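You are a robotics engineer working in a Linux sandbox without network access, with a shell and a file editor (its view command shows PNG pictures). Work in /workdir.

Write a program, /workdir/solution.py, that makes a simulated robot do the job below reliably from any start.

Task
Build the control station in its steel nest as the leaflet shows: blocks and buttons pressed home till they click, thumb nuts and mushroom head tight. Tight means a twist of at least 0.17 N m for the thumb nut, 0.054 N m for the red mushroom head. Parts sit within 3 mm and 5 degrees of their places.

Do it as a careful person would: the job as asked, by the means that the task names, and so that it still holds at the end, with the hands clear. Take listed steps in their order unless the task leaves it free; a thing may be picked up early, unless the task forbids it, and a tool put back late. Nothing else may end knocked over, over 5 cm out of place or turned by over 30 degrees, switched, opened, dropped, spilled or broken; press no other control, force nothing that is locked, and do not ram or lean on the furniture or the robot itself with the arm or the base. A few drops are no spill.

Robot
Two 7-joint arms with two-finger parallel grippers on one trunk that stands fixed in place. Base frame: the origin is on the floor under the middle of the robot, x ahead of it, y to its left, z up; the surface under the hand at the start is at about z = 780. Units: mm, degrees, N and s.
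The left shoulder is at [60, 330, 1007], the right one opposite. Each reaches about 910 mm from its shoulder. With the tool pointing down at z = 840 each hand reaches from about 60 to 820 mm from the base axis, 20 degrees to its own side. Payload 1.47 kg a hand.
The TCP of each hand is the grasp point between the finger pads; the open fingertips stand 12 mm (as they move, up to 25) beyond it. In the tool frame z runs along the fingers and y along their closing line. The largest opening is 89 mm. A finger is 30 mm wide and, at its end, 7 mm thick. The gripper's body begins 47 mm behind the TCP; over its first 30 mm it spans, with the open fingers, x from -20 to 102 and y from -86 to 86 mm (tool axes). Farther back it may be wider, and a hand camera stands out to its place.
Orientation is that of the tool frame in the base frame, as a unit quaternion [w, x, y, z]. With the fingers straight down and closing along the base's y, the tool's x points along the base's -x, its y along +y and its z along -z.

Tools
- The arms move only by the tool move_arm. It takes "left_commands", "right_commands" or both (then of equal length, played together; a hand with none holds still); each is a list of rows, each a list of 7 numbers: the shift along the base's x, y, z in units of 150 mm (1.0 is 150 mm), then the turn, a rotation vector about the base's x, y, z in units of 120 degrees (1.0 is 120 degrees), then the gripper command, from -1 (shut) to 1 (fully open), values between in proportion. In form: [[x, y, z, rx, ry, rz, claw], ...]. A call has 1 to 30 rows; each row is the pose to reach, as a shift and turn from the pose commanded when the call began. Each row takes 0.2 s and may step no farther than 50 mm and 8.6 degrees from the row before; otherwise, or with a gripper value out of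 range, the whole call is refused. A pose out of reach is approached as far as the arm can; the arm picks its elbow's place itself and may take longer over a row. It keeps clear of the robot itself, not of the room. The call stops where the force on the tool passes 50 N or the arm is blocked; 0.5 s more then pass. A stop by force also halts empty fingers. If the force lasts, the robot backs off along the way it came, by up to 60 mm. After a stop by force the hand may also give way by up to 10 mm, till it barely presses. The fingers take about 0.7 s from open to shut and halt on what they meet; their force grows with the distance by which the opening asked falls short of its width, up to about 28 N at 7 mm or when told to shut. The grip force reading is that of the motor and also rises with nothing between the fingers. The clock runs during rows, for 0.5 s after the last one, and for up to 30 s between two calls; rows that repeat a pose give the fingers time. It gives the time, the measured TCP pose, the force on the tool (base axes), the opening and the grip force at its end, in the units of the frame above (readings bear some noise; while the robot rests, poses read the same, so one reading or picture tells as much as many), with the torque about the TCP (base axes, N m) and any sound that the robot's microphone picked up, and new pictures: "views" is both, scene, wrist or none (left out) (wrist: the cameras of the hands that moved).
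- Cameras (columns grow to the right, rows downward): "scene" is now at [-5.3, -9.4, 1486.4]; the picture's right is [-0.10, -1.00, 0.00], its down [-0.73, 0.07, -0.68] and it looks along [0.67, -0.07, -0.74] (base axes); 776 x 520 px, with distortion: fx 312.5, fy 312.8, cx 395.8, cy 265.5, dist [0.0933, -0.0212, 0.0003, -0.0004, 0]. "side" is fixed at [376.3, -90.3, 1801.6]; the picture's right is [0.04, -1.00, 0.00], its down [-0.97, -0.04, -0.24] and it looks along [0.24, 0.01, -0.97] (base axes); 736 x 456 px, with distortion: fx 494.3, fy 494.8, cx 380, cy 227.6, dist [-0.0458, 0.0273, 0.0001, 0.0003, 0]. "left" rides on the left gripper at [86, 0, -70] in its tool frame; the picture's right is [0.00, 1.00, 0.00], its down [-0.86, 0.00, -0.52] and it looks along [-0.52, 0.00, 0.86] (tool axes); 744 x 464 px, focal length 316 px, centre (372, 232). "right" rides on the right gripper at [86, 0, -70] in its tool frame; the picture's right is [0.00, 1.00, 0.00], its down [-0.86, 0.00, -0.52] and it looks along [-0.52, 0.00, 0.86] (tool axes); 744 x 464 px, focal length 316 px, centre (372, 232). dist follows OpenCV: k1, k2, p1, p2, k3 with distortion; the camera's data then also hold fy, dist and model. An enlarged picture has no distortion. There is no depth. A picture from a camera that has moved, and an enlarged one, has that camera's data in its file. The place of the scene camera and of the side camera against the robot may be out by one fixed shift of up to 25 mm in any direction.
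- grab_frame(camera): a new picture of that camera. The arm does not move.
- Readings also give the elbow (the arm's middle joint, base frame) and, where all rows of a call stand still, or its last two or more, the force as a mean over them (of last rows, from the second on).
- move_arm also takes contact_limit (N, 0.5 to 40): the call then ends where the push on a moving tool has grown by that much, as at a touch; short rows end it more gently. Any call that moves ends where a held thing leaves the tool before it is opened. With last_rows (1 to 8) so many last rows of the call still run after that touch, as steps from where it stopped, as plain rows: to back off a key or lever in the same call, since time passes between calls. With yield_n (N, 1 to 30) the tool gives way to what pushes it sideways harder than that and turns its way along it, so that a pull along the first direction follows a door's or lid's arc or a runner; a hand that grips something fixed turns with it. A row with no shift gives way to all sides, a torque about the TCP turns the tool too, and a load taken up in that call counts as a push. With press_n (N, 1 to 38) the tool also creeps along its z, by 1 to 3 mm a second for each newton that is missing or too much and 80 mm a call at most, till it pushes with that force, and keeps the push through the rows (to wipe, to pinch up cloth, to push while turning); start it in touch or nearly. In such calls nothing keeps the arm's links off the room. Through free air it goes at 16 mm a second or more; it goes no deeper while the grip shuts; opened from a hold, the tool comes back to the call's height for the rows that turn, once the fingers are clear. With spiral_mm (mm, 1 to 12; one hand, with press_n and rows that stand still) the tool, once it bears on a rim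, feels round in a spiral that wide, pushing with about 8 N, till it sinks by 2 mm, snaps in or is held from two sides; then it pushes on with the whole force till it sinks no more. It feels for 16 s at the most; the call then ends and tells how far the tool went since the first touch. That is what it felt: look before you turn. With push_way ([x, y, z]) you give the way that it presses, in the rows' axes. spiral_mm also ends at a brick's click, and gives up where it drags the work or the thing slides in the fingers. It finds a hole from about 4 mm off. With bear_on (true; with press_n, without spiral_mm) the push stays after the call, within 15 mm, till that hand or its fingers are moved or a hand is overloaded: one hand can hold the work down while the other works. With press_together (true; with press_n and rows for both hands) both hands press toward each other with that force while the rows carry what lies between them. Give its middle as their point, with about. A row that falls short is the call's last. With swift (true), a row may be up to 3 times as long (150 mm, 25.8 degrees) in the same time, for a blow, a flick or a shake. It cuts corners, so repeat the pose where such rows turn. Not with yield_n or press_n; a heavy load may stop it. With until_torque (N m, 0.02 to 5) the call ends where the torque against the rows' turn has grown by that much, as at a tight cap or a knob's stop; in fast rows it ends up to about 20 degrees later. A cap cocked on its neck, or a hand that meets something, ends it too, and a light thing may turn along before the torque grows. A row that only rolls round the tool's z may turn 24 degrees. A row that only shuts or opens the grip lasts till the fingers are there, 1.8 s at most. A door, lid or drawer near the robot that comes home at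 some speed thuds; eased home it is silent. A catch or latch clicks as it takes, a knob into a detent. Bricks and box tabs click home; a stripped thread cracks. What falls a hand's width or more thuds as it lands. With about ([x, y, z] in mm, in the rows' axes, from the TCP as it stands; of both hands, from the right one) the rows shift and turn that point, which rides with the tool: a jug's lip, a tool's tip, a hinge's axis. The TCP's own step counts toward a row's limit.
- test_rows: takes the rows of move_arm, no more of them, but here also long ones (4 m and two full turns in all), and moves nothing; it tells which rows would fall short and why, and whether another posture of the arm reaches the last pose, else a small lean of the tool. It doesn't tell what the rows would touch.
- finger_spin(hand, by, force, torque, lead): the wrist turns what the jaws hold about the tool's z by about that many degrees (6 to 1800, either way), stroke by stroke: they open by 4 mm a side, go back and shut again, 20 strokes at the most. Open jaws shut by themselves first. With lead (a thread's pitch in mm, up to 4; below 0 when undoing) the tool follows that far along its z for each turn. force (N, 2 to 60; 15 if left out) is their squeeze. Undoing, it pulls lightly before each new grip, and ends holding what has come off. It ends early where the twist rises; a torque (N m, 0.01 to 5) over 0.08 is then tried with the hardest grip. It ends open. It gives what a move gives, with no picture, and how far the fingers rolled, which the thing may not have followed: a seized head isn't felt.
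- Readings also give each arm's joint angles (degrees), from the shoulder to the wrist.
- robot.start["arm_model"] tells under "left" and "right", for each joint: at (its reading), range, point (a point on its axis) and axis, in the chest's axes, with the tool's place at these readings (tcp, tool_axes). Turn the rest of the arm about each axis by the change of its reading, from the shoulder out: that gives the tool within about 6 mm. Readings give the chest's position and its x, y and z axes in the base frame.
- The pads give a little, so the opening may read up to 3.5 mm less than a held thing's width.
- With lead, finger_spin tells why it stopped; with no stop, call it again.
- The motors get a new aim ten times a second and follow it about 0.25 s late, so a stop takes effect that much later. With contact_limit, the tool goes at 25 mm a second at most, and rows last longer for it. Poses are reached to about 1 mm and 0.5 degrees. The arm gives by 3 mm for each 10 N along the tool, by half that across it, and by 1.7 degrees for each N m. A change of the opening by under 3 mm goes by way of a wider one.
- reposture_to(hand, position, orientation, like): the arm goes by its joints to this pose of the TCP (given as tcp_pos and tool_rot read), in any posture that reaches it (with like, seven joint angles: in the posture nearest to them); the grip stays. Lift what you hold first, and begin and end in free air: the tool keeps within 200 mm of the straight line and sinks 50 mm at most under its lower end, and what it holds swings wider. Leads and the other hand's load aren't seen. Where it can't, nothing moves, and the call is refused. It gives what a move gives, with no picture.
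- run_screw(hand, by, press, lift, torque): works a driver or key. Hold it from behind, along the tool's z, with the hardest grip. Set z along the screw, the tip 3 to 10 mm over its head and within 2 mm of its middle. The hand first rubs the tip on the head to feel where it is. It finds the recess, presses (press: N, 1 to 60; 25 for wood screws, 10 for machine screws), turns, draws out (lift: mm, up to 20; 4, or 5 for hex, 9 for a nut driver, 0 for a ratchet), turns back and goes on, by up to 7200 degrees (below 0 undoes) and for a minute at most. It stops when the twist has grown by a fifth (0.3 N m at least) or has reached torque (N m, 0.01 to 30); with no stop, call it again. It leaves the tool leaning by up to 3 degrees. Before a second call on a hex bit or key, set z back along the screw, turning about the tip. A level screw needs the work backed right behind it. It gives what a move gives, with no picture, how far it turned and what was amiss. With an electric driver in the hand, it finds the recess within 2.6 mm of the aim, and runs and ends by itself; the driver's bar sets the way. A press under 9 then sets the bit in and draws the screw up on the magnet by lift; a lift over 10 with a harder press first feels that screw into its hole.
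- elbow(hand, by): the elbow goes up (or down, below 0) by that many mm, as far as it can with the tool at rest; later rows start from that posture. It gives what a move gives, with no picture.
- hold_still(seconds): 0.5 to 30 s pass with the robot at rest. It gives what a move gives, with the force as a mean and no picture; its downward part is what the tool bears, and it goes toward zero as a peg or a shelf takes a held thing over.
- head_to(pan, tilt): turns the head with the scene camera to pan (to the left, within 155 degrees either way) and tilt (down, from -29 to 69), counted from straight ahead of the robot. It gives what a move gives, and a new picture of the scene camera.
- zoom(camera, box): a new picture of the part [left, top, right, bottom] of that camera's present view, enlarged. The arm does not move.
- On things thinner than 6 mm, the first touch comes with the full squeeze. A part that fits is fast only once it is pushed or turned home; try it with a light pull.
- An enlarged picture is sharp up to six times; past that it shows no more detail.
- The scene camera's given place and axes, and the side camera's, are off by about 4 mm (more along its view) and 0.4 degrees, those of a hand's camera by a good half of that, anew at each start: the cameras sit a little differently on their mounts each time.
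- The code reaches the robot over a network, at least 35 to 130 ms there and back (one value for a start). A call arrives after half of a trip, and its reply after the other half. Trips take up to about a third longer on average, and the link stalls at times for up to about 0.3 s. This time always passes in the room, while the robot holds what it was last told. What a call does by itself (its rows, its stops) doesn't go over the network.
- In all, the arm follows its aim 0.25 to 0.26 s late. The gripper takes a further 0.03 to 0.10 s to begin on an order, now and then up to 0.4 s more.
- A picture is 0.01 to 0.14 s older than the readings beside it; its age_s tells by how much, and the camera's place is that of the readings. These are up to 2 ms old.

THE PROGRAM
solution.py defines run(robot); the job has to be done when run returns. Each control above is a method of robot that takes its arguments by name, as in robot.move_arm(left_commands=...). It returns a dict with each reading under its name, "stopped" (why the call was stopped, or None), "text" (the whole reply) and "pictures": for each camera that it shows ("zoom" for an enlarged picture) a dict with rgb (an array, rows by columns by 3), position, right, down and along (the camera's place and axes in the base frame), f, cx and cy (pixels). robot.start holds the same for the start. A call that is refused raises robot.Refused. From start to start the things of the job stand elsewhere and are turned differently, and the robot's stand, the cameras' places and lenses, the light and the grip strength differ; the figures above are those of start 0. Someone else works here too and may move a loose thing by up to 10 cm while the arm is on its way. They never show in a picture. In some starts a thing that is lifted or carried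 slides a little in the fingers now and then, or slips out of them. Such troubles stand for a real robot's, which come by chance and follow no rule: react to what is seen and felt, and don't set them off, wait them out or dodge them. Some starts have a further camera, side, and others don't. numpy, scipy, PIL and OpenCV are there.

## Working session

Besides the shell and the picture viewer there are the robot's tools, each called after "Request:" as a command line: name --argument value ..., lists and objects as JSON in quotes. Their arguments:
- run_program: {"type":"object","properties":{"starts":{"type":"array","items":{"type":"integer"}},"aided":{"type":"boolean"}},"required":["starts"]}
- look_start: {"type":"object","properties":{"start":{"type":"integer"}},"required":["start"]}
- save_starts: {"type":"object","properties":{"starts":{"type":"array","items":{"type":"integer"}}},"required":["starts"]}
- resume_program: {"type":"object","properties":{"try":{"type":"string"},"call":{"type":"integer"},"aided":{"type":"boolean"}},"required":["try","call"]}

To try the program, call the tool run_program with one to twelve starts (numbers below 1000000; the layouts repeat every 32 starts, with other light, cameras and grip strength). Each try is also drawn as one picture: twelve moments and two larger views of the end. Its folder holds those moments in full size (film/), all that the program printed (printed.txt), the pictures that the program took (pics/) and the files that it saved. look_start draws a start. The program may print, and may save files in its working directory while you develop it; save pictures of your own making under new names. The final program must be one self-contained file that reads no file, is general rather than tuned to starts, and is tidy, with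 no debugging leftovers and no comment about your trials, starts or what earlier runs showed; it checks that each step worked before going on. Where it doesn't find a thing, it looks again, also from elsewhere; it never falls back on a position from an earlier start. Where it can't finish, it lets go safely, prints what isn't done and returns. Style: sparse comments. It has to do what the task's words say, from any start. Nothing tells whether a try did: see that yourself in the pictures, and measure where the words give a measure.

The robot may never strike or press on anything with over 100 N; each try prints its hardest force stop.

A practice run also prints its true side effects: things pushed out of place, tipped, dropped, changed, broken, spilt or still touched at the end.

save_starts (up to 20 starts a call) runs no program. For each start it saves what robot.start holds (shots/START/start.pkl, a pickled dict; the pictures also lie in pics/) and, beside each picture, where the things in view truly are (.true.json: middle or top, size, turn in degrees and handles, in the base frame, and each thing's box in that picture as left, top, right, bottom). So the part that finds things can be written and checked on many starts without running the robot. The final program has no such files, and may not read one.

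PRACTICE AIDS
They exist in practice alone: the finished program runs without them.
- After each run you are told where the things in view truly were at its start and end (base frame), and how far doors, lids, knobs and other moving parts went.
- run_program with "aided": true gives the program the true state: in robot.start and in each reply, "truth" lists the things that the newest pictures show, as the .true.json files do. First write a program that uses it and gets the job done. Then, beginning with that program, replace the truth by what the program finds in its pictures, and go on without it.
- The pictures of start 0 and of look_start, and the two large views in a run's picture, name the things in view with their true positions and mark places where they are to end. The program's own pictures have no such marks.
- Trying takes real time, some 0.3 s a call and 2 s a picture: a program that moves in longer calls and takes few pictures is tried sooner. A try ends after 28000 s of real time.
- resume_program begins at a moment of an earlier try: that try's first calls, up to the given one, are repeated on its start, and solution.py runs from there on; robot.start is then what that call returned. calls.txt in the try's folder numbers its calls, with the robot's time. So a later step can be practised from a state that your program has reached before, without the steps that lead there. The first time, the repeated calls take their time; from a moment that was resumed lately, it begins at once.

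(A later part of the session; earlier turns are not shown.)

Request:
run_program --starts '[28,29,30,31,96,97]'

```text
start 28: the program ran to its end; ended at 999 s after 596 calls; force stops 0; side effects: none; picture: runs/067_start28/film.png
truly, at the start (base frame, mm): steel nest middle [550.0, 117.0, 789.0], turned -174.0 degrees; station box middle [582.0, 345.0, 817.0], turned -75.0 degrees; cable gland middle [721.0, 446.0, 794.0], turned 136.0 degrees; cable gland middle [797.0, 17.0, 790.0], turned 175.0 degrees; station cover middle [669.0, 368.0, 795.0], turned -75.0 degrees; green contact block middle [746.0, 21.0, 797.0], turned -49.0 degrees; blue lamp block middle [609.0, -96.0, 801.0], turned 9.0 degrees; red contact block middle [756.0, 153.0, 797.0], turned -91.0 degrees; thumb nut middle [570.0, 10.0, 788.0], turned -173.0 degrees; thumb nut middle [662.0, -106.0, 792.0], turned -157.0 degrees; green run button middle [725.0, -163.0, 797.0], turned -129.0 degrees; blue pilot lens middle [548.0, -38.0, 795.0], turned 146.0 degrees; stop actuator middle [596.0, -141.0, 803.0], turned -100.0 degrees; red mushroom head middle [527.0, -318.0, 793.0], turned -121.0 degrees; button tray middle [658.0, -205.0, 787.0], turned -90.0 degrees; orange wooden block middle [561.0, -438.0, 802.0], turned -1.0 degrees
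truly, at the end (base frame, mm): steel nest middle [550.0, 117.0, 789.0], turned -174.0 degrees; station box middle [551.0, 116.0, 823.0], turned -174.0 degrees; cable gland middle [447.0, 105.0, 810.0], turned -174.0 degrees; cable gland middle [655.0, 127.0, 810.0], turned 6.0 degrees; station cover middle [551.0, 117.0, 831.0], turned -174.0 degrees; green contact block middle [592.0, 121.0, 812.0], turned 6.0 degrees; blue lamp block middle [551.0, 116.0, 812.0], turned 6.0 degrees; red contact block middle [509.0, 112.0, 812.0], turned -174.0 degrees; thumb nut middle [630.0, 125.0, 850.0], turned -157.0 degrees; thumb nut middle [471.0, 108.0, 850.0], turned -147.0 degrees; green run button middle [593.0, 121.0, 845.0], turned -108.0 degrees; blue pilot lens middle [551.0, 117.0, 847.0], turned 124.0 degrees; stop actuator middle [509.0, 113.0, 851.0], turned -85.0 degrees; red mushroom head middle [509.0, 113.0, 871.0], turned -167.0 degrees; orange wooden block middle [561.0, -438.0, 802.0], turned -1.0 degrees; yellow wooden block middle [566.0, -508.0, 802.0], turned 10.0 degrees
The control station is built.

start 29: the program ran to its end; ended at 1006 s after 621 calls; force stops 0; side effects: none; picture: runs/067_start29/film.png
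truly, at the start (base frame, mm): steel nest middle [663.0, 130.0, 789.0], turned -104.0 degrees; station box middle [584.0, 378.0, 817.0], turned -86.0 degrees; cable gland middle [739.0, 480.0, 794.0], turned -87.0 degrees; cable gland middle [740.0, 430.0, 794.0], turned -104.0 degrees; station cover middle [672.0, 417.0, 795.0], turned -87.0 degrees; green contact block middle [796.0, 56.0, 797.0], turned 51.0 degrees; blue lamp block middle [611.0, -94.0, 801.0], turned -101.0 degrees; red contact block middle [583.0, -45.0, 801.0], turned -164.0 degrees; thumb nut middle [526.0, 163.0, 788.0], turned 169.0 degrees; thumb nut middle [536.0, 105.0, 788.0], turned 117.0 degrees; green run button middle [684.0, -280.0, 797.0], turned -48.0 degrees; blue pilot lens middle [517.0, -64.0, 794.0], turned -19.0 degrees; stop actuator middle [772.0, 111.0, 799.0], turned -93.0 degrees; red mushroom head middle [752.0, -220.0, 795.0], turned -2.0 degrees; button tray middle [658.0, -155.0, 787.0], turned -90.0 degrees
truly, at the end (base frame, mm): steel nest middle [664.0, 130.0, 789.0], turned -104.0 degrees; station box middle [664.0, 130.0, 823.0], turned -104.0 degrees; cable gland middle [689.0, 232.0, 810.0], turned 76.0 degrees; cable gland middle [640.0, 29.0, 810.0], turned -104.0 degrees; station cover middle [665.0, 131.0, 831.0], turned -104.0 degrees; green contact block middle [674.0, 171.0, 812.0], turned 76.0 degrees; blue lamp block middle [664.0, 130.0, 812.0], turned -104.0 degrees; red contact block middle [654.0, 90.0, 812.0], turned -104.0 degrees; thumb nut middle [683.0, 208.0, 850.0], turned 146.0 degrees; thumb nut middle [645.0, 53.0, 850.0], turned 94.0 degrees; green run button middle [675.0, 172.0, 845.0], turned -47.0 degrees; blue pilot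 lens middle [665.0, 131.0, 847.0], turned -93.0 degrees; stop actuator middle [655.0, 90.0, 851.0], turned -158.0 degrees; red mushroom head middle [655.0, 90.0, 871.0], turned 24.0 degrees; orange wooden block middle [564.0, -386.0, 802.0], turned -3.0 degrees; yellow wooden block middle [567.0, -456.0, 802.0], turned 8.0 degrees
The control station is built.

start 30: the program ran to its end; ended at 1034 s after 604 calls; force stops 0; side effects: none; picture: runs/067_start30/film.png
truly, at the start (base frame, mm): steel nest middle [563.0, 180.0, 789.0], turned -90.0 degrees; station box middle [493.0, 435.0, 817.0], turned -87.0 degrees; cable gland middle [640.0, 515.0, 794.0], turned -89.0 degrees; cable gland middle [629.0, 337.0, 794.0], turned -93.0 degrees; station cover middle [571.0, 453.0, 795.0], turned -89.0 degrees; green contact block middle [645.0, -24.0, 801.0], turned -91.0 degrees; blue lamp block middle [417.0, 58.0, 791.0], turned 39.0 degrees; red contact block middle [695.0, 38.0, 797.0], turned -93.0 degrees; thumb nut middle [420.0, 165.0, 788.0], turned 170.0 degrees; thumb nut middle [680.0, 183.0, 788.0], turned 99.0 degrees; green run button middle [505.0, -61.0, 797.0], turned -90.0 degrees; blue pilot lens middle [572.0, -57.0, 798.0], turned 132.0 degrees; stop actuator middle [679.0, 94.0, 799.0], turned 52.0 degrees; red mushroom head middle [641.0, -76.0, 795.0], turned -95.0 degrees; button tray middle [558.0, -105.0, 787.0], turned -90.0 degrees; housing tray middle [549.0, 453.0, 787.0], turned -89.0 degrees
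truly, at the end (base frame, mm): steel nest middle [563.0, 180.0, 789.0], turned -90.0 degrees; station box middle [563.0, 180.0, 823.0], turned -90.0 degrees; cable gland middle [563.0, 284.0, 810.0], turned 90.0 degrees; cable gland middle [562.0, 75.0, 810.0], turned -90.0 degrees; station cover middle [563.0, 179.0, 831.0], turned -90.0 degrees; green contact block middle [563.0, 222.0, 812.0], turned -91.0 degrees; blue lamp block middle [563.0, 180.0, 812.0], turned -90.0 degrees; red contact block middle [563.0, 138.0, 812.0], turned -90.0 degrees; thumb nut middle [563.0, 100.0, 850.0], turned 145.0 degrees; thumb nut middle [564.0, 260.0, 850.0], turned 78.0 degrees; green run button middle [564.0, 221.0, 845.0], turned -106.0 degrees; blue pilot lens middle [563.0, 179.0, 847.0], turned 101.0 degrees; stop actuator middle [563.0, 137.0, 851.0], turned 1.0 degrees; red mushroom head middle [563.0, 137.0, 871.0], turned -71.0 degrees; yellow wooden block middle [446.0, -425.0, 802.0], turned 11.0 degrees; orange wooden block middle [440.0, -356.0, 802.0], turned 0.0 degrees
truly, parts that move: green test key slides from 0 (shut) to 2 (open) mm: -0 at the start, -0 to -0 on the way, -0 at the end; rear probe pin slides from 0 (shut) to 2 (open) mm: -0 at the start, -0 to -0 on the way, -0 at the end
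The control station is built.

start 31: the program ran to its end; ended at 1347 s after 766 calls; force stops 0; side effects: none; picture: runs/067_start31/film.png
truly, at the start (base frame, mm): steel nest middle [629.0, 135.0, 789.0], turned -1.0 degrees; station box middle [590.0, 365.0, 817.0], turned -90.0 degrees; cable gland middle [800.0, 462.0, 790.0], turned 87.0 degrees; cable gland middle [826.0, 119.0, 790.0], turned -159.0 degrees; station cover middle [680.0, 365.0, 795.0], turned -90.0 degrees; green contact block middle [740.0, 0.0, 797.0], turned 107.0 degrees; blue lamp block middle [617.0, -247.0, 801.0], turned 114.0 degrees; red contact block middle [754.0, -179.0, 801.0], turned 126.0 degrees; thumb nut middle [654.0, -14.0, 788.0], turned -175.0 degrees; thumb nut middle [706.0, -123.0, 792.0], turned 62.0 degrees; green run button middle [658.0, -290.0, 797.0], turned 0.0 degrees; blue pilot lens middle [537.0, -9.0, 794.0], turned -160.0 degrees; stop actuator middle [502.0, -188.0, 794.0], turned 98.0 degrees; red mushroom head middle [728.0, -248.0, 795.0], turned -143.0 degrees
truly, at the end (base frame, mm): steel nest middle [629.0, 135.0, 789.0], turned -1.0 degrees; station box middle [629.0, 135.0, 823.0], turned -2.0 degrees; cable gland middle [525.0, 138.0, 810.0], turned 178.0 degrees; cable gland middle [733.0, 132.0, 810.0], turned -2.0 degrees; station cover middle [630.0, 134.0, 831.0], turned -2.0 degrees; green contact block middle [587.0, 136.0, 812.0], turned 178.0 degrees; blue lamp block middle [629.0, 135.0, 812.0], turned 178.0 degrees; red contact block middle [671.0, 133.0, 812.0], turned 178.0 degrees; thumb nut middle [549.0, 137.0, 850.0], turned 176.0 degrees; thumb nut middle [709.0, 132.0, 850.0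], turned 82.0 degrees; green run button middle [588.0, 136.0, 845.0], turned 28.0 degrees; blue pilot lens middle [630.0, 134.0, 847.0], turned -147.0 degrees; stop actuator middle [672.0, 133.0, 851.0], turned -41.0 degrees; red mushroom head middle [672.0, 133.0, 871.0], turned -145.0 degrees; orange wooden block middle [579.0, -439.0, 802.0], turned -12.0 degrees; yellow wooden block middle [571.0, -509.0, 802.0], turned -1.0 degrees
truly, parts that move: rear probe pin slides from 0 (shut) to 2 (open) mm: -0 at the start, -0 to -0 on the way, -0 at the end; front probe pin slides from 0 (shut) to 2 (open) mm: -0 at the start, -0 to -0 on the way, -0 at the end
thumb nut: it needs another grip
thumb nut: it cannot be put in with this hold
stop actuator: it has come out of its catch
The control station is built.

start 96: the program ran to its end; ended at 1185 s after 802 calls; force stops 0; side effects: none; picture: runs/067_start96/film.png
truly, at the start (base frame, mm): steel nest middle [690.0, -20.0, 789.0], turned -91.0 degrees; station box middle [578.0, 258.0, 817.0], turned -86.0 degrees; cable gland middle [734.0, 328.0, 794.0], turned -86.0 degrees; cable gland middle [543.0, -26.0, 790.0], turned 5.0 degrees; station cover middle [668.0, 264.0, 795.0], turned -86.0 degrees; green contact block middle [624.0, -319.0, 801.0], turned -85.0 degrees; blue lamp block middle [736.0, -412.0, 801.0], turned -179.0 degrees; red contact block middle [692.0, -241.0, 801.0], turned 78.0 degrees; thumb nut middle [680.0, -181.0, 792.0], turned 32.0 degrees; thumb nut middle [554.0, -70.0, 788.0], turned -83.0 degrees; green run button middle [563.0, -413.0, 797.0], turned 159.0 degrees; blue pilot lens middle [832.0, -234.0, 794.0], turned 57.0 degrees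; stop actuator middle [749.0, -210.0, 803.0], turned -109.0 degrees; red mushroom head middle [731.0, -358.0, 795.0], turned 179.0 degrees; yellow wooden block middle [525.0, -589.0, 802.0], turned -3.0 degrees; housing tray middle [646.0, 262.0, 787.0], turned -86.0 degrees
truly, at the end (base frame, mm): steel nest middle [690.0, -20.0, 789.0], turned -91.0 degrees; station box middle [690.0, -19.0, 823.0], turned -91.0 degrees; cable gland middle [571.0, 39.0, 790.0], turned 90.0 degrees; cable gland middle [688.0, -124.0, 810.0], turned -91.0 degrees; station cover middle [668.0, 264.0, 795.0], turned -86.0 degrees; green contact block middle [691.0, 23.0, 812.0], turned -91.0 degrees; blue lamp block middle [690.0, -19.0, 812.0], turned -91.0 degrees; red contact block middle [689.0, -61.0, 812.0], turned 89.0 degrees; thumb nut middle [680.0, -181.0, 792.0], turned 32.0 degrees; thumb nut middle [554.0, -70.0, 788.0], turned -83.0 degrees; green run button middle [563.0, -413.0, 797.0], turned 159.0 degrees; blue pilot lens middle [832.0, -234.0, 794.0], turned 57.0 degrees; stop actuator middle [749.0, -210.0, 803.0], turned -108.0 degrees; red mushroom head middle [731.0, -358.0, 795.0], turned 179.0 degrees; orange wooden block middle [535.0, -520.0, 802.0], turned -14.0 degrees; yellow wooden block middle [525.0, -589.0, 802.0], turned -3.0 degrees
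box: it does not go home
gland: it does not go home
gland: it does not go home
gland: it does not go home
gland: it does not go home
gland: it does not go home
gland: it does not go home
gland: it does not go home
gland: it does not go home
gland: it does not go home
gland: it does not go home
gland: it does not go home
gland: it does not go home
gland: it does not go home
gland: it does not go home
gland: it does not go home
gland: it does not go home
Not done: gland, cover, thumb nut, thumb nut, run button, pilot lens, stop actuator, mushroom head

start 97: the program ran to its end; ended at 1005 s after 613 calls; force stops 0; side effects: none; picture: runs/067_start97/film.png
truly, at the start (base frame, mm): steel nest middle [572.0, 29.0, 789.0], turned -88.0 degrees; station box middle [490.0, 315.0, 817.0], turned -90.0 degrees; cable gland middle [562.0, 439.0, 794.0], turned -11.0 degrees; cable gland middle [724.0, 200.0, 790.0], turned -2.0 degrees; station cover middle [580.0, 315.0, 795.0], turned -90.0 degrees; green contact block middle [468.0, -43.0, 797.0], turned 162.0 degrees; blue lamp block middle [536.0, -375.0, 801.0], turned -11.0 degrees; red contact block middle [747.0, -40.0, 797.0], turned 133.0 degrees; thumb nut middle [473.0, 11.0, 788.0], turned 26.0 degrees; thumb nut middle [730.0, -190.0, 788.0], turned 46.0 degrees; green run button middle [512.0, -202.0, 797.0], turned 0.0 degrees; blue pilot lens middle [695.0, -132.0, 794.0], turned 98.0 degrees; stop actuator middle [655.0, -277.0, 803.0], turned -9.0 degrees; red mushroom head middle [621.0, -373.0, 796.0], turned -123.0 degrees; white wooden block middle [491.0, -468.0, 802.0], turned 9.0 degrees; orange wooden block middle [427.0, -475.0, 802.0], turned -3.0 degrees
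truly, at the end (base frame, mm): steel nest middle [572.0, 29.0, 789.0], turned -88.0 degrees; station box middle [572.0, 29.0, 823.0], turned -88.0 degrees; cable gland middle [576.0, -75.0, 810.0], turned -88.0 degrees; cable gland middle [568.0, 134.0, 810.0], turned 93.0 degrees; station cover middle [572.0, 29.0, 831.0], turned -88.0 degrees; green contact block middle [570.0, 71.0, 812.0], turned 92.0 degrees; blue lamp block middle [572.0, 29.0, 812.0], turned -88.0 degrees; red contact block middle [573.0, -13.0, 812.0], turned 92.0 degrees; thumb nut middle [569.0, 109.0, 850.0], turned 20.0 degrees; thumb nut middle [575.0, -51.0, 850.0], turned 28.0 degrees; green run button middle [570.0, 71.0, 845.0], turned 47.0 degrees; blue pilot lens middle [572.0, 29.0, 847.0], turned 161.0 degrees; stop actuator middle [574.0, -13.0, 851.0], turned 49.0 degrees; red mushroom head middle [574.0, -13.0, 871.0], turned -4.0 degrees; orange wooden block middle [427.0, -475.0, 802.0], turned -3.0 degrees; yellow wooden block middle [430.0, -545.0, 802.0], turned 8.0 degrees
gland: it slipped out of the fingers
The control station is built.
```

```bash
cd /workdir; nproc; ls runs/067_start96 runs/067_start96/pics | head -30; ls runs/067_start96/pics | wc -l; sed -n 1,260p runs/067_start96/calls.txt | cut -c1-200 | awk 'NR>35'; ls -la --time-style=full-iso runs/067_start*/printed.txt runs/063_start*/printed.txt
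```

```text
2
runs/067_start96:
calls.txt
film
film.png
pics
printed.txt
solution.py

runs/067_start96/pics:
000_left.json
000_left.png
000_right.json
000_right.png
000_scene.json
000_scene.png
000_side.json
000_side.png
008_zoom.json
008_zoom.png
011_zoom.json
011_zoom.png
015_zoom.json
015_zoom.png
017_zoom.json
017_zoom.png
020_zoom.json
020_zoom.png
022_zoom.json
022_zoom.png
024_zoom.json
304
36 49.8 s move_arm
37 49.9 s zoom
38 51.2 s move_arm
39 51.3 s zoom
40 53.3 s move_arm
41 53.4 s zoom
42 54.8 s move_arm
43 54.8 s zoom
44 57.2 s move_arm
45 57.3 s zoom
46 58.7 s move_arm
47 58.8 s zoom
48 64.0 s move_arm
49 68.1 s move_arm
50 70.2 s reposture_to
51 72.6 s move_arm
52 72.7 s zoom
53 74.0 s move_arm
54 74.1 s zoom
55 75.9 s move_arm
56 76.0 s zoom
57 77.4 s move_arm
58 77.4 s zoom
59 79.2 s move_arm
60 79.3 s zoom
61 80.7 s move_arm
62 80.8 s zoom
63 85.5 s move_arm
64 89.3 s move_arm
65 89.4 s zoom
66 90.8 s move_arm
67 90.9 s zoom
68 94.3 s move_arm
69 94.3 s zoom
70 95.7 s move_arm
71 95.8 s zoom
72 97.6 s move_arm
73 97.7 s zoom
74 99.0 s move_arm
75 99.1 s zoom
76 101.9 s move_arm
77 101.9 s zoom
78 103.3 s move_arm
79 103.4 s zoom
80 105.4 s move_arm
81 105.5 s zoom
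82 106.8 s move_arm
83 106.9 s zoom
84 108.9 s move_arm
85 109.0 s zoom
86 110.4 s move_arm
87 110.4 s zoom
88 145.6 s move_arm
89 149.8 s move_arm
90 151.5 s reposture_to
91 156.7 s move_arm
92 158.2 s move_arm
93 158.3 s zoom
94 159.4 s move_arm
95 160.3 s move_arm
96 162.9 s move_arm
97 164.3 s move_arm
98 164.4 s zoom
99 166.3 s move_arm
100 170.1 s move_arm
101 170.2 s zoom
102 171.8 s move_arm
103 173.6 s move_arm
104 173.7 s zoom
105 174.7 s move_arm
106 175.7 s move_arm
107 176.7 s move_arm
108 178.5 s move_arm
109 180.7 s move_arm
110 182.8 s move_arm
111 185.0 s move_arm
112 186.8 s move_arm
113 187.9 s move_arm
114 192.8 s move_arm
115 194.3 s move_arm
116 194.4 s zoom
117 197.7 s move_arm
118 198.8 s move_arm
119 200.2 s move_arm
120 203.7 s move_arm
121 205.9 s reposture_to
122 210.9 s move_arm
123 212.4 s move_arm
124 212.5 s zoom
125 213.6 s move_arm
126 214.6 s move_arm
127 217.1 s move_arm
128 217.9 s move_arm
129 219.1 s move_arm
130 219.2 s zoom
131 221.1 s move_arm
132 225.9 s move_arm
133 227.5 s move_arm
134 227.5 s zoom
135 228.8 s move_arm
136 230.7 s move_arm
137 230.8 s zoom
138 232.1 s move_arm
139 233.9 s move_arm
140 235.0 s move_arm
141 236.2 s move_arm
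142 238.4 s move_arm
143 240.0 s move_arm
144 241.4 s move_arm
145 241.4 s zoom
146 245.7 s move_arm
147 245.7 s zoom
148 246.7 s move_arm
149 249.3 s move_arm
150 250.5 s move_arm
151 250.6 s zoom
152 252.2 s move_arm
153 258.1 s move_arm
154 258.1 s zoom
155 259.2 s move_arm
156 261.2 s move_arm
157 261.3 s zoom
158 262.4 s move_arm
159 264.1 s move_arm
160 266.3 s move_arm
161 267.9 s move_arm
162 269.5 s move_arm
163 269.6 s zoom
164 275.0 s move_arm
165 275.0 s zoom
166 276.1 s move_arm
167 277.0 s move_arm
168 279.4 s move_arm
169 280.2 s move_arm
170 281.4 s move_arm
171 281.4 s zoom
172 283.1 s move_arm
173 289.7 s move_arm
174 291.1 s move_arm
175 291.2 s zoom
176 292.4 s move_arm
177 294.2 s move_arm
178 294.2 s zoom
179 295.3 s move_arm
180 296.3 s move_arm
181 297.3 s move_arm
182 299.1 s move_arm
183 301.2 s move_arm
184 302.8 s move_arm
185 304.2 s move_arm
186 304.3 s zoom
187 307.8 s move_arm
188 307.8 s zoom
189 308.9 s move_arm
190 311.2 s move_arm
191 312.4 s move_arm
192 312.5 s zoom
193 314.2 s move_arm
194 317.6 s move_arm
195 317.7 s zoom
196 319.0 s move_arm
197 320.9 s move_arm
198 320.9 s zoom
199 322.1 s move_arm
200 323.8 s move_arm
201 325.0 s move_arm
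202 326.2 s move_arm
203 327.4 s move_arm
204 328.5 s move_arm
205 329.7 s move_arm
206 331.9 s move_arm
207 333.9 s move_arm
208 335.3 s move_arm
209 335.3 s zoom
210 337.7 s move_arm
211 337.8 s zoom
212 338.9 s move_arm
213 339.9 s move_arm
214 342.4 s move_arm
215 343.8 s move_arm
216 343.9 s zoom
217 345.5 s move_arm
218 349.3 s move_arm
219 349.4 s zoom
220 350.6 s move_arm
221 352.0 s move_arm
222 352.0 s zoom
223 353.1 s move_arm
224 354.1 s move_arm
225 355.1 s move_arm
226 356.8 s move_arm
227 358.0 s move_arm
228 359.2 s move_arm
229 360.4 s move_arm
230 361.5 s move_arm
231 362.7 s move_arm
232 363.9 s move_arm
233 365.1 s move_arm
234 366.2 s move_arm
235 367.4 s move_arm
236 368.6 s move_arm
237 369.7 s move_arm
238 371.9 s move_arm
239 373.5 s move_arm
240 374.9 s move_arm
241 375.0 s zoom
242 378.6 s move_arm
243 380.1 s reposture_to
244 383.6 s move_arm
245 383.7 s zoom
246 384.8 s move_arm
247 385.8 s move_arm
248 388.2 s move_arm
249 388.9 s move_arm
250 390.1 s move_arm
251 390.2 s zoom
252 391.8 s move_arm
253 396.4 s move_arm
254 398.2 s move_arm
255 398.3 s zoom
256 399.3 s move_arm
257 400.6 s move_arm
258 400.7 s zoom
259 401.8 s move_arm
260 402.8 s move_arm
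-rw-r--r-- 1 agent agent  74 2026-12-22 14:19:21.970241587 +0000 runs/063_start16/printed.txt
-rw-r--r-- 1 agent agent  30 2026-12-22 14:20:10.518114831 +0000 runs/063_start17/printed.txt
-rw-r--r-- 1 agent agent  30 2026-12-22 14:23:22.605424311 +0000 runs/063_start18/printed.txt
-rw-r--r-- 1 agent agent  71 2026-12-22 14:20:11.753416261 +0000 runs/063_start19/printed.txt
-rw-r--r-- 1 agent agent 147 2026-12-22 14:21:11.126893942 +0000 runs/063_start20/printed.txt
-rw-r--r-- 1 agent agent  30 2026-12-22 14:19:18.369414009 +0000 runs/063_start21/printed.txt
-rw-r--r-- 1 agent agent  30 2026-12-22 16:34:26.375241605 +0000 runs/067_start28/printed.txt
-rw-r--r-- 1 agent agent  30 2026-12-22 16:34:50.795067822 +0000 runs/067_start29/printed.txt
-rw-r--r-- 1 agent agent  30 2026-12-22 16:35:47.217759401 +0000 runs/067_start30/printed.txt
-rw-r--r-- 1 agent agent 153 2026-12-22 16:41:11.982748138 +0000 runs/067_start31/printed.txt
-rw-r--r-- 1 agent agent 556 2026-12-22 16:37:13.730546967 +0000 runs/067_start96/printed.txt
-rw-r--r-- 1 agent agent  67 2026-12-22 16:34:59.167427050 +0000 runs/067_start97/printed.txt
```

```bash
cd /workdir; sed -n 1,400p dev/g_task.py
```

```text
# ---------------------------------------------------------------- the job

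class Step:
    """A part's seat on its base; it meets the base at entry over that seat, and a thread begins at thread."""

    def __init__(self, shape, base, offset, entry, hover=42, push=8, click=False, thread=0, pitch=0, torque=0, claw=0):
        self.shape, self.base, self.offset, self.entry, self.hover = shape, base, offset, entry, hover
        self.push, self.click, self.thread, self.pitch, self.torque = push, click, thread, pitch, torque
        self.claw, self.part, self.progress, self.done = claw, None, 0, False

    def seat(self, bench):
        return bench.placed(self.base).pose @ self.offset


def leaflet():
    return [Step(BOX, NEST, Pose([0, 0, 10]), 8),
            *[Step(BLOCKS[colour], BOX, Pose([x, 0, 4]), 7, push=15, click=True) for colour, x in PLACES.items()],
            *[Step(GLAND, BOX, upright([104.5 * end, 0, 10], 90 - 90 * end), 20, push=6) for end in (1, -1)],
            Step(COVER, BOX, Pose([0, 0, 30]), 17, hover=48),
            *[Step(NUT, COVER, Pose([x, 0, 22]), 14, push=3, thread=6, pitch=1, torque=0.18) for x in STUDS],
            *[Step(BUTTONS[colour], COVER, Pose([x, 0, 12]), 10, push=14, click=True) for colour, x in PLACES.items()],
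            # Only just gripped: a firm hand on the head would work the actuator out of its catch.
            Step(MUSHROOM, BUTTONS[RED], Pose([0, 0, 28]), 13, push=1.5, thread=7.5, pitch=1.25, torque=0.1, claw=38.6)]


SURVEY_BOX = 140, 0, 604, 289
STATIONS = [((560, 480, 320), -90, 0), ((560, 300, 320), -90, 0), ((530, 130, 320), -90, 0), ((470, 130, 260), 15, -20),
            ((530, 150, 320), 90, 0), ((560, 350, 320), 90, 0), ((480, 380, 260), 45, -20)]
FAR_STATIONS = [((480, 380, 300), 40, -48), ((480, 130, 300), 10, -48)]
FEEL_AROUND = np.vstack([radius * rim(1, 0.5)[start::step, :2] for radius, start, step in ((0.8, 0, 3), (1.6, 1, 2), (2.4, 0, 1))])
TORQUE_NOISE, COLLAR_TOP, FINGER_OVERHANG = 0.09, 24, 4


class Scout:
    """Moves the hands about, and keeps the map of the bench up to date."""

    def __init__(self, robot):
        self.bench, self.leads, self.sounds = Bench(), [], []
        self.arms = [Arm(robot, name, self.sounds) for name in ("left", "right")]

    def park(self, arm):
        if not arm.pose.near(arm.rest, 10, 10):
            arm.move(*route(arm, Room(self.bench), arm.rest))
            if arm.elbow_aside > 60 or arm.wrist_flipped:
                arm.take_posture(arm.rest)

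    def go(self, arm, goal):
        for other in self.arms:
            if other is not arm:
                self.park(other)
        if arm.wrist_flipped and not arm.held:
            arm.move(arm.aim.at_height(arm.rest.p[2]))
            attempt("turning the hand", arm.take_posture, arm.rest)
        room = Room(self.bench)
        arm.move(*route(arm, room, room.lifted(arm, goal)), step=20 if arm.held else 45)
        if arm.elbow_aside > 150:
            arm.lift_elbow()

    def stereo_views(self, arm, pose):
        arm.claw, views = FULL_OPENING, []
        for side in (-1, 1):
            self.go(arm, pose.shifted(side * pose.R @ CAMERA.R @ [26, 14, 0]))
            views.append(arm.view(SURVEY_BOX))
        return views

    def tour(self, shift=(0, 0, 0)):
        """Pairs of views down on the bench, and across it."""
        views, far_views = [], []
        for arm in self.arms:
            for stations, taken in ((STATIONS, views), (FAR_STATIONS, far_views)):
                for (x, y, z), yaw, lean in stations:
                    place = vec(x, y * arm.side, self.bench.height + z) + shift
                    taken += self.stereo_views(arm, tool_pose(place, yaw * arm.side, lean))
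        return views, far_views

    def finger_close_up(self, arm):
        """Calibrates the camera on the first picture that shows the fingers clearly, or else on the clearest."""
        tries = []
        for x, yaw in product((430, 520), (-50, 50, -90)):
            self.go(arm, tool_pose([x, 250 * arm.side, self.bench.height + 150], yaw * arm.side))
            view = arm.look(arm.pose(vec(*product((-15, 15), (-59, 59), (-22, 14)))), margin=18)
            view.fingers = Thing(finger_shape(FULL_OPENING), view.tool)
            tries.append((calibrate_on_fingers(view), view, arm.lens.mount))
            if tries[-1][0] > 0.83:
                break
        _, view, arm.lens.mount = max(tries, key=first)
        return view

    def get_ready(self):
        bench = self.bench
        for arm in self.arms:
            arm.grip(FULL_OPENING)
            arm.take_posture(arm.rest)
        close_ups = [self.finger_close_up(arm) for arm in self.arms]
        views, far_views = self.tour()
        for arm in self.arms:
            balance(arm.lens, [view for view in views if view.lens is arm.lens])
        bench.search(views, WORK_AREA)
        for rough, reaches in ((True, (6, 4, 3, 2, 1.5)), (False, (2, 1.5, 1))):
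            level = [bench.laid(thing) for thing in bench.things
                     if thing.shape not in TRAYS and (rough or thing.level)]
            bench.height += calibrate(close_ups, views, level, reaches)
            bench.review(views)
        self.take_stock(views, far_views)

    def take_stock(self, views, far_views):
        self.bench.search(views, WORK_AREA)
        self.bench.map_out(views, far_views)
        self.leads = self.bench.lumps()[-5:]

    def look_around(self, point):
        arm = min(self.arms, key=lambda arm: np.linalg.norm(point - arm.shoulder))
        out = (point - arm.shoulder) * [1, 1, 0]
        place = arm.shoulder + unit(out) * np.clip(np.linalg.norm(out) - 30, 350, 580)
        place[0], place[2] = max(place[0], 340), self.bench.height + 250
        return [view for turn in (-60, 60) for view in self.stereo_views(arm, tool_pose(place, bearing(out) + turn))]

    def lose(self, part):
        """Takes a part off the map, and keeps its place as a lead."""
        for group in (self.bench.loose, self.bench.built):
            if part in group:
                group.remove(part)
        self.leads.append(part.middle)

    def find(self, shape):
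        """Follows up the leads on all that is missing, and if need be tours the bench again from other places."""
        bench = self.bench
        for shift in ((-40, 0, -30), (20, 0, 30), None):
            guesses = []
            while self.leads and bench.missing():
                point = self.leads.pop()
                views = self.look_around(point)
                bench.review(views)
                for attitude in ATTITUDES:
                    guesses += bench.search(views, (point[:2] - 170, point[:2] + 170), attitude, CERTAIN)
            bench.admit(guesses, SURE)
            self.leads.clear()
            if any(thing.shape is shape for thing in bench.loose + bench.fixed):
                return
            if shift:
                views, far_views = self.tour(shift)
                bench.review(views)
                self.take_stock(views, far_views)
                self.leads += [thing.middle for thing in bench.built[:1]]
        raise Trouble(f"the {shape.name} was not found")


class Handler(Scout):
    """Picks parts up and puts them down."""

    def confirm(self, arm, part):
        """Refits the part in a close picture."""
        view, others = arm.look(part.cloud, margin=25), self.bench.around(part)
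        found = self.bench.refined(part, [view] + part.views[:4] * (not part.level), others)
        if judge(found, [view], others)[0] < CERTAIN:
            found = best([self.bench.refined(part, [view], others), self.bench.best_turned(part, [view])])
        if found.score < SURE:
            self.bench.refuted.append(part)
            self.lose(part)
            raise Trouble("it is not where it was")
        part.adopt(found)

    def sight_load(self, arm, view):
        """Updates where the part sits in the fingers; True if the picture shows it clearly."""
        shape, pose, axes = arm.held.shape, view.tool @ arm.held.pose, about_z(tool_yaw(view.tool))
        found = fit(Thing(shape, pose), [view], (1.5, 0.5, 0.05, 0.05, 0.05, 1), (), (2.5, 1.5, 1, 0.7), axes)
        if not found.pose.near(pose, 0.5, 1) or not 0 < arm.held.edge_score < found.edge_score + 0.1:
            starts = [nudged(pose, np.r_[0, 0, -drop, turn * axes[:, 1]], view.tool([0, 0, 15]))
                      for drop, turn in product((0, 4), (0, -10, 10))]
            free = [fit(Thing(shape, start), [view], (3, 0.5, 3, 2, 8, 1), (), axes=axes) for start in starts]
            found = plainer(found, max(free, key=lambda thing: thing.edge_score))
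        if found.edge_score > SURE:
            arm.held.pose, arm.held.edge_score = view.tool.inverse() @ found.pose, found.edge_score
        view.loads.append(Thing(shape, view.tool @ arm.held.pose))
        return found.edge_score > SURE

    def pick(self, part, transfer, claw):
        arm, grip = transfer.arm, transfer.grip
        planned = part.pose @ transfer.pick_spin @ grip.pose
        arm.claw = grip.opening
        self.go(arm, planned.raised(HOVER))
        self.confirm(arm, part)
        pose = part.pose @ transfer.pick_spin
        tool = pose @ grip.pose
        if not tool.near(planned, 12, 15) or effort(arm, tool) + Room(self.bench, part).crowding(tool, grip) == np.inf:
            raise Trouble("it needs another grip")
        arm.settle(tool.raised(HOVER - 10), 0.8, 2)
        if arm.feel(tool, 4) and not arm.pose.near(tool, 3, 3):
            self.lose(part)
            raise Trouble("something is in the way of the fingers")
        if not arm.pose.near(tool, 1.5, 2):
            arm.feel(tool, 4)
        arm.grip(0)
        if not grip.fits(arm.width):
            self.lose(part)
            raise Trouble("the fingers missed it")
        if claw:
            arm.grip(grip.opening)
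            arm.grip(claw)
        self.lose(part)
        arm.held = Thing(part.shape, grip.pose.inverse())
        arm.held.pose.p[::2] = arm.pose.inverse()(pose.p)[::2]
        if not self.sight_load(arm, arm.look(part.cloud)) or arm.feel(arm.aim.raised(22), 10):
            self.lose(self.let_go(arm))
            raise Trouble("the fingers have no good hold")

    def let_go(self, arm, play=7):
        part, arm.held = arm.load, None
        arm.grip(arm.width + play)
        return part

    def put_down(self, arm, pose):
        self.go(arm, pose.raised(HOVER) @ arm.held.pose.inverse())
        clear = self.sight_load(arm, arm.look(arm.load.cloud))
        tool = pose @ arm.held.pose.inverse()
        arm.feel(tool.raised(-5 - FINGER_OVERHANG), 3)
        early = arm.pose.p[2] - tool.p[2]
        if early > 12 and not arm.tried[arm.held]:
            arm.tried[arm.held] += 1
            self.bench.bare[np.linalg.norm(self.bench.bare[:, :2] - pose.p[:2], axis=1) < 60, 2] = 0
            raise Trouble("the spot is taken")
        part = self.bench.laid(self.let_go(arm))
        self.bench.loose.append(part)
        if early > 4 or not clear:
            self.lose(part)
        arm.move(arm.aim.raised(HOVER), step=20)

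    def empty_hands(self):
        for arm in self.arms:
            if arm.held and arm.claw:
                arm.grip(0)
            if arm.held and arm.width < 10:
                self.lose(self.let_go(arm))
            elif arm.held:
                room, shape, hold = Room(self.bench), arm.held.shape, arm.held.pose.inverse()
                rests = [max(shape.rests, key=lambda rest: rest[2] @ arm.load.pose.R[2])]
                poses = (spot @ spin for spot in free_spots(room, shape, arm.pose.p, rests) for spin in spins(shape))
                fitting = (pose for pose in poses if effort(arm, pose @ hold) < 2 and room.for_arm(arm, pose @ hold) > 1)
                self.put_down(arm, next(fitting, self.bench.laid(arm.load).pose))
            elif arm.claw == 0:
                arm.grip(arm.width + 8)

    def relay(self, part, seat=None):
        """A move to a free spot: upright and in reach of the seat, or else lying so that it can be stood up."""
        def sites(rests, most):
            spots = islice(free_spots(room, shape, near, rests), most)
            return [Site(room, shape, spot.raised(FINGER_OVERHANG * fallen)) for spot in spots]

        room, shape, fallen = Room(self.bench, part), part.shape, part.pose.tilt > 45
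        near = vec(450, part.pose.p[1]) if fallen else (part.pose.p + seat.p) / 2 if seat else part.pose.p
        source, stands, stops = Site(room, shape, part.pose), sites(shape.rests[:1], 30 if fallen else 60), []
        if part.pose.tilt < 135:
            stops += product(stands, [[Site(room, shape, seat)] if seat and not fallen else []])
        if fallen:
            stops += product(sites([rest for rest in shape.rests if abs(rest[2, 2]) < 0.5], 72), [stands[:12]])
        for stop, onward in stops:
            there = best_transfer(self.arms, source, stop, 24)
            if there and (not onward or any(best_transfer(self.arms, stop, site, 20 if fallen else 9) for site in onward)):
                return there
        return None

    def plan(self, shape, seat):
        """The next move: a part to its seat, or to a spot from where it can get there, or a neighbour out of its way."""
        parts, moves = [thing for thing in self.bench.loose if thing.shape is shape], []
        for part in parts:
            room = Room(self.bench, part)
            ends = Site(room, shape, part.pose), Site(room, shape, seat)
            direct = best_transfer(self.arms, *ends, 14) if part.pose.tilt < 45 else None
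            relay = None if direct and direct.cost < 9 else self.relay(part, seat)
            moves += [(move.cost + 5 * (move is relay), part, move, move is direct) for move in (direct, relay) if move]
        if moves:
            return min(moves, key=first)[1:]
        centres = vec(seat.p, *[part.middle for part in parts])
        for distance, other in sorted(((gap(other.cloud, centres, centres), other) for other in self.bench.loose), key=first):
            relay = distance < 60 and other not in parts and self.relay(other)
            if relay:
                return other, relay, False
        for part in parts:
            self.bench.refuted.append(part)
            self.lose(part)
        raise Trouble("no hand can get hold of it")


class Fitter(Handler):
    """Puts the parts in their places."""

    def sight_seat(self, step, views):
        base = self.bench.placed(step.base)
        found = fit(base, views, (1.5, 1.5, 0.05, 0.05, 0.05, 0.3), self.bench.around(base), (4, 2.5, 1.5, 1, 0.7))
        return (found if found.edge_score > SURE else base).pose @ step.offset

    def feel_in(self, arm, step, seat):
        """Slides the part about under a light push till it sinks in; True if it did."""
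        push = min(3, step.push)
        arm.press(push, rows=6)
        for offset in FEEL_AROUND:
            miss = arm.load.pose.p - seat.p
            if miss[2] < step.entry - 2.8:
                return True
            caught = miss[2] < step.entry - 1.5 or np.linalg.norm(arm.force[:2]) > 5
            arm.press(push, rows=3, slide=0.15 * arm.force[:2] if caught else np.clip(offset - miss[:2], -2, 2))
        return False

    def enter(self, arm, step, transfer):
        """Brings the held part over its seat and lowers it in; gives the seat as seen from close by."""
        def tool(height):
            return (seat @ transfer.goal_spin).raised(height) @ arm.held.pose.inverse()

        def sight():
            views.append(arm.look(arm.load.cloud, window))
            if not self.sight_load(arm, views[-1]) or not transfer.grip.fits(arm.width):
                raise Trouble("it sits badly in the fingers")
            return self.sight_seat(step, views)

        seat, views, aside = step.seat(self.bench), [], min(70, step.shape.radius + 12)
        window = self.bench.placed(step.base).cloud
        window = window[np.linalg.norm(window - seat.p, axis=1) < step.shape.radius + 35]
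        self.go(arm, min((tool(step.hover) @ Pose([0, y, 0]) for y in (-aside, aside)), key=arm.strain))
        seat = sight()
        for _ in range(2):
            if effort(arm, tool(step.thread)) + Room(self.bench).crowding(tool(step.thread), transfer.grip) == np.inf:
                raise Trouble("it cannot be put in with this hold")
            arm.move(tool(step.hover))
            if arm.feel(tool(step.entry + 5), 10) and not arm.pose.near(tool(step.entry + 5), 5, 5):
                raise Trouble("something is in its way")
            seat = sight()
            arm.settle(tool(step.entry + 3))
            if self.feel_in(arm, step, seat):
                return seat
            arm.move(tool(step.entry + 8), step=15)
            seat = sight()
        raise Trouble("it does not go in")

    def push_home(self, arm, step, seat, clicks):
        for push in (step.push, step.push + 10 * step.click, step.push + 18 * step.click):
            arm.press(push, rows=8)
            down = arm.load.pose.p[2] - seat.p[2] < step.thread + 2.5
            if self.sounds.count("snap") > clicks if step.click else down:
                return
        arm.press(1)
        if not step.click or not arm.feel(arm.aim.raised(8), 5) or not down:
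            arm.feel(arm.aim.raised(step.entry + 5), 10)
            if arm.stopped:
                self.lose(self.let_go(arm))
            raise Trouble("it does not go home")

    def seated(self, step, part, views, height):
        """The part as the views show it, if that is at this height over its seat."""
        seat, others = step.seat(self.bench).raised(height), self.bench.around(part)
        expected = min((seat @ spin for spin in spins(step.shape)), key=lambda pose: np.linalg.norm(pose.R - part.pose.R))
        found = fit(Thing(step.shape, expected), views, (1, 1, 0.3, 0.3, 0.3, 1), others, (2.5, 1.5, 1))
        return found if found.score > DOUBTFUL and found.pose.near(expected, 2.8, 4) else None

    def verify(self, arm, step, part, height=0):
        arm.move(arm.aim.raised(50), step=20)
        return (self.seated(step, part, [arm.look(part.cloud, margin=40)], height)
                or self.seated(step, part, self.look_around(part.middle), height))

    def install(self, arm, step, transfer):
        clicks = self.sounds.count("snap")
        self.push_home(arm, step, self.enter(arm, step, transfer), clicks)
        part = self.let_go(arm, transfer.grip.opening - transfer.grip.width)
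        step.part = self.verify(arm, step, part, step.thread) or (part if step.click else None)
        if step.part is None:
            self.lose(part)
            raise Trouble("it is not in its place")
        self.bench.built.append(step.part)
        step.progress, step.done = 0, not step.thread


class Builder(Fitter):
    """Tightens the threaded parts, and works through the leaflet."""

    def __init__(self, robot):
        super().__init__(robot)
        self.steps = leaflet()

    @property
    def popped(self):
        return self.sounds[-1:] == ["pop"]

    def prepare_stroke(self, step, choice, most=300):
        """Brings the hand that can best turn the part over it; gives the arm, grip, first tool pose and angle of a stroke."""
        room, place, strokes = Room(self.bench, step.part), step.seat(self.bench).p, []
        for arm, grip in product(self.arms, [grip for grip in choice if grip.centred and grip.cost < 4]):
            yaws = bearing(place - arm.shoulder) + 180 + np.arange(145, -146, -10)
            tools = [upright(place, yaw) @ grip.pose for yaw in yaws]
            costs = [max(effort(arm, tool), room.crowding(tool, grip) - 6) for tool in tools]
            for free, run_of in groupby(zip(costs, yaws), key=lambda pair: pair[0] < np.inf):
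                own_costs, own_yaws = zip(*run_of)
                if free and len(own_yaws) > 4:
                    cost = 60 / len(own_yaws) + np.mean(own_costs) + grip.cost + arm.tried[step]
                    strokes.append((cost + arm.pose.near(arm.rest, 10, 10), arm, grip, own_yaws[0], own_yaws[-1]))
        if not strokes:
            raise Trouble("no hand can turn it")
        _, arm, grip, start, end = min(strokes, key=first)
        span = min(start - end, most, 300 if grip.pose.tilt > 179 else 240)
        # A short stroke is made with the fingers across the station, where it gives way most easily.
```

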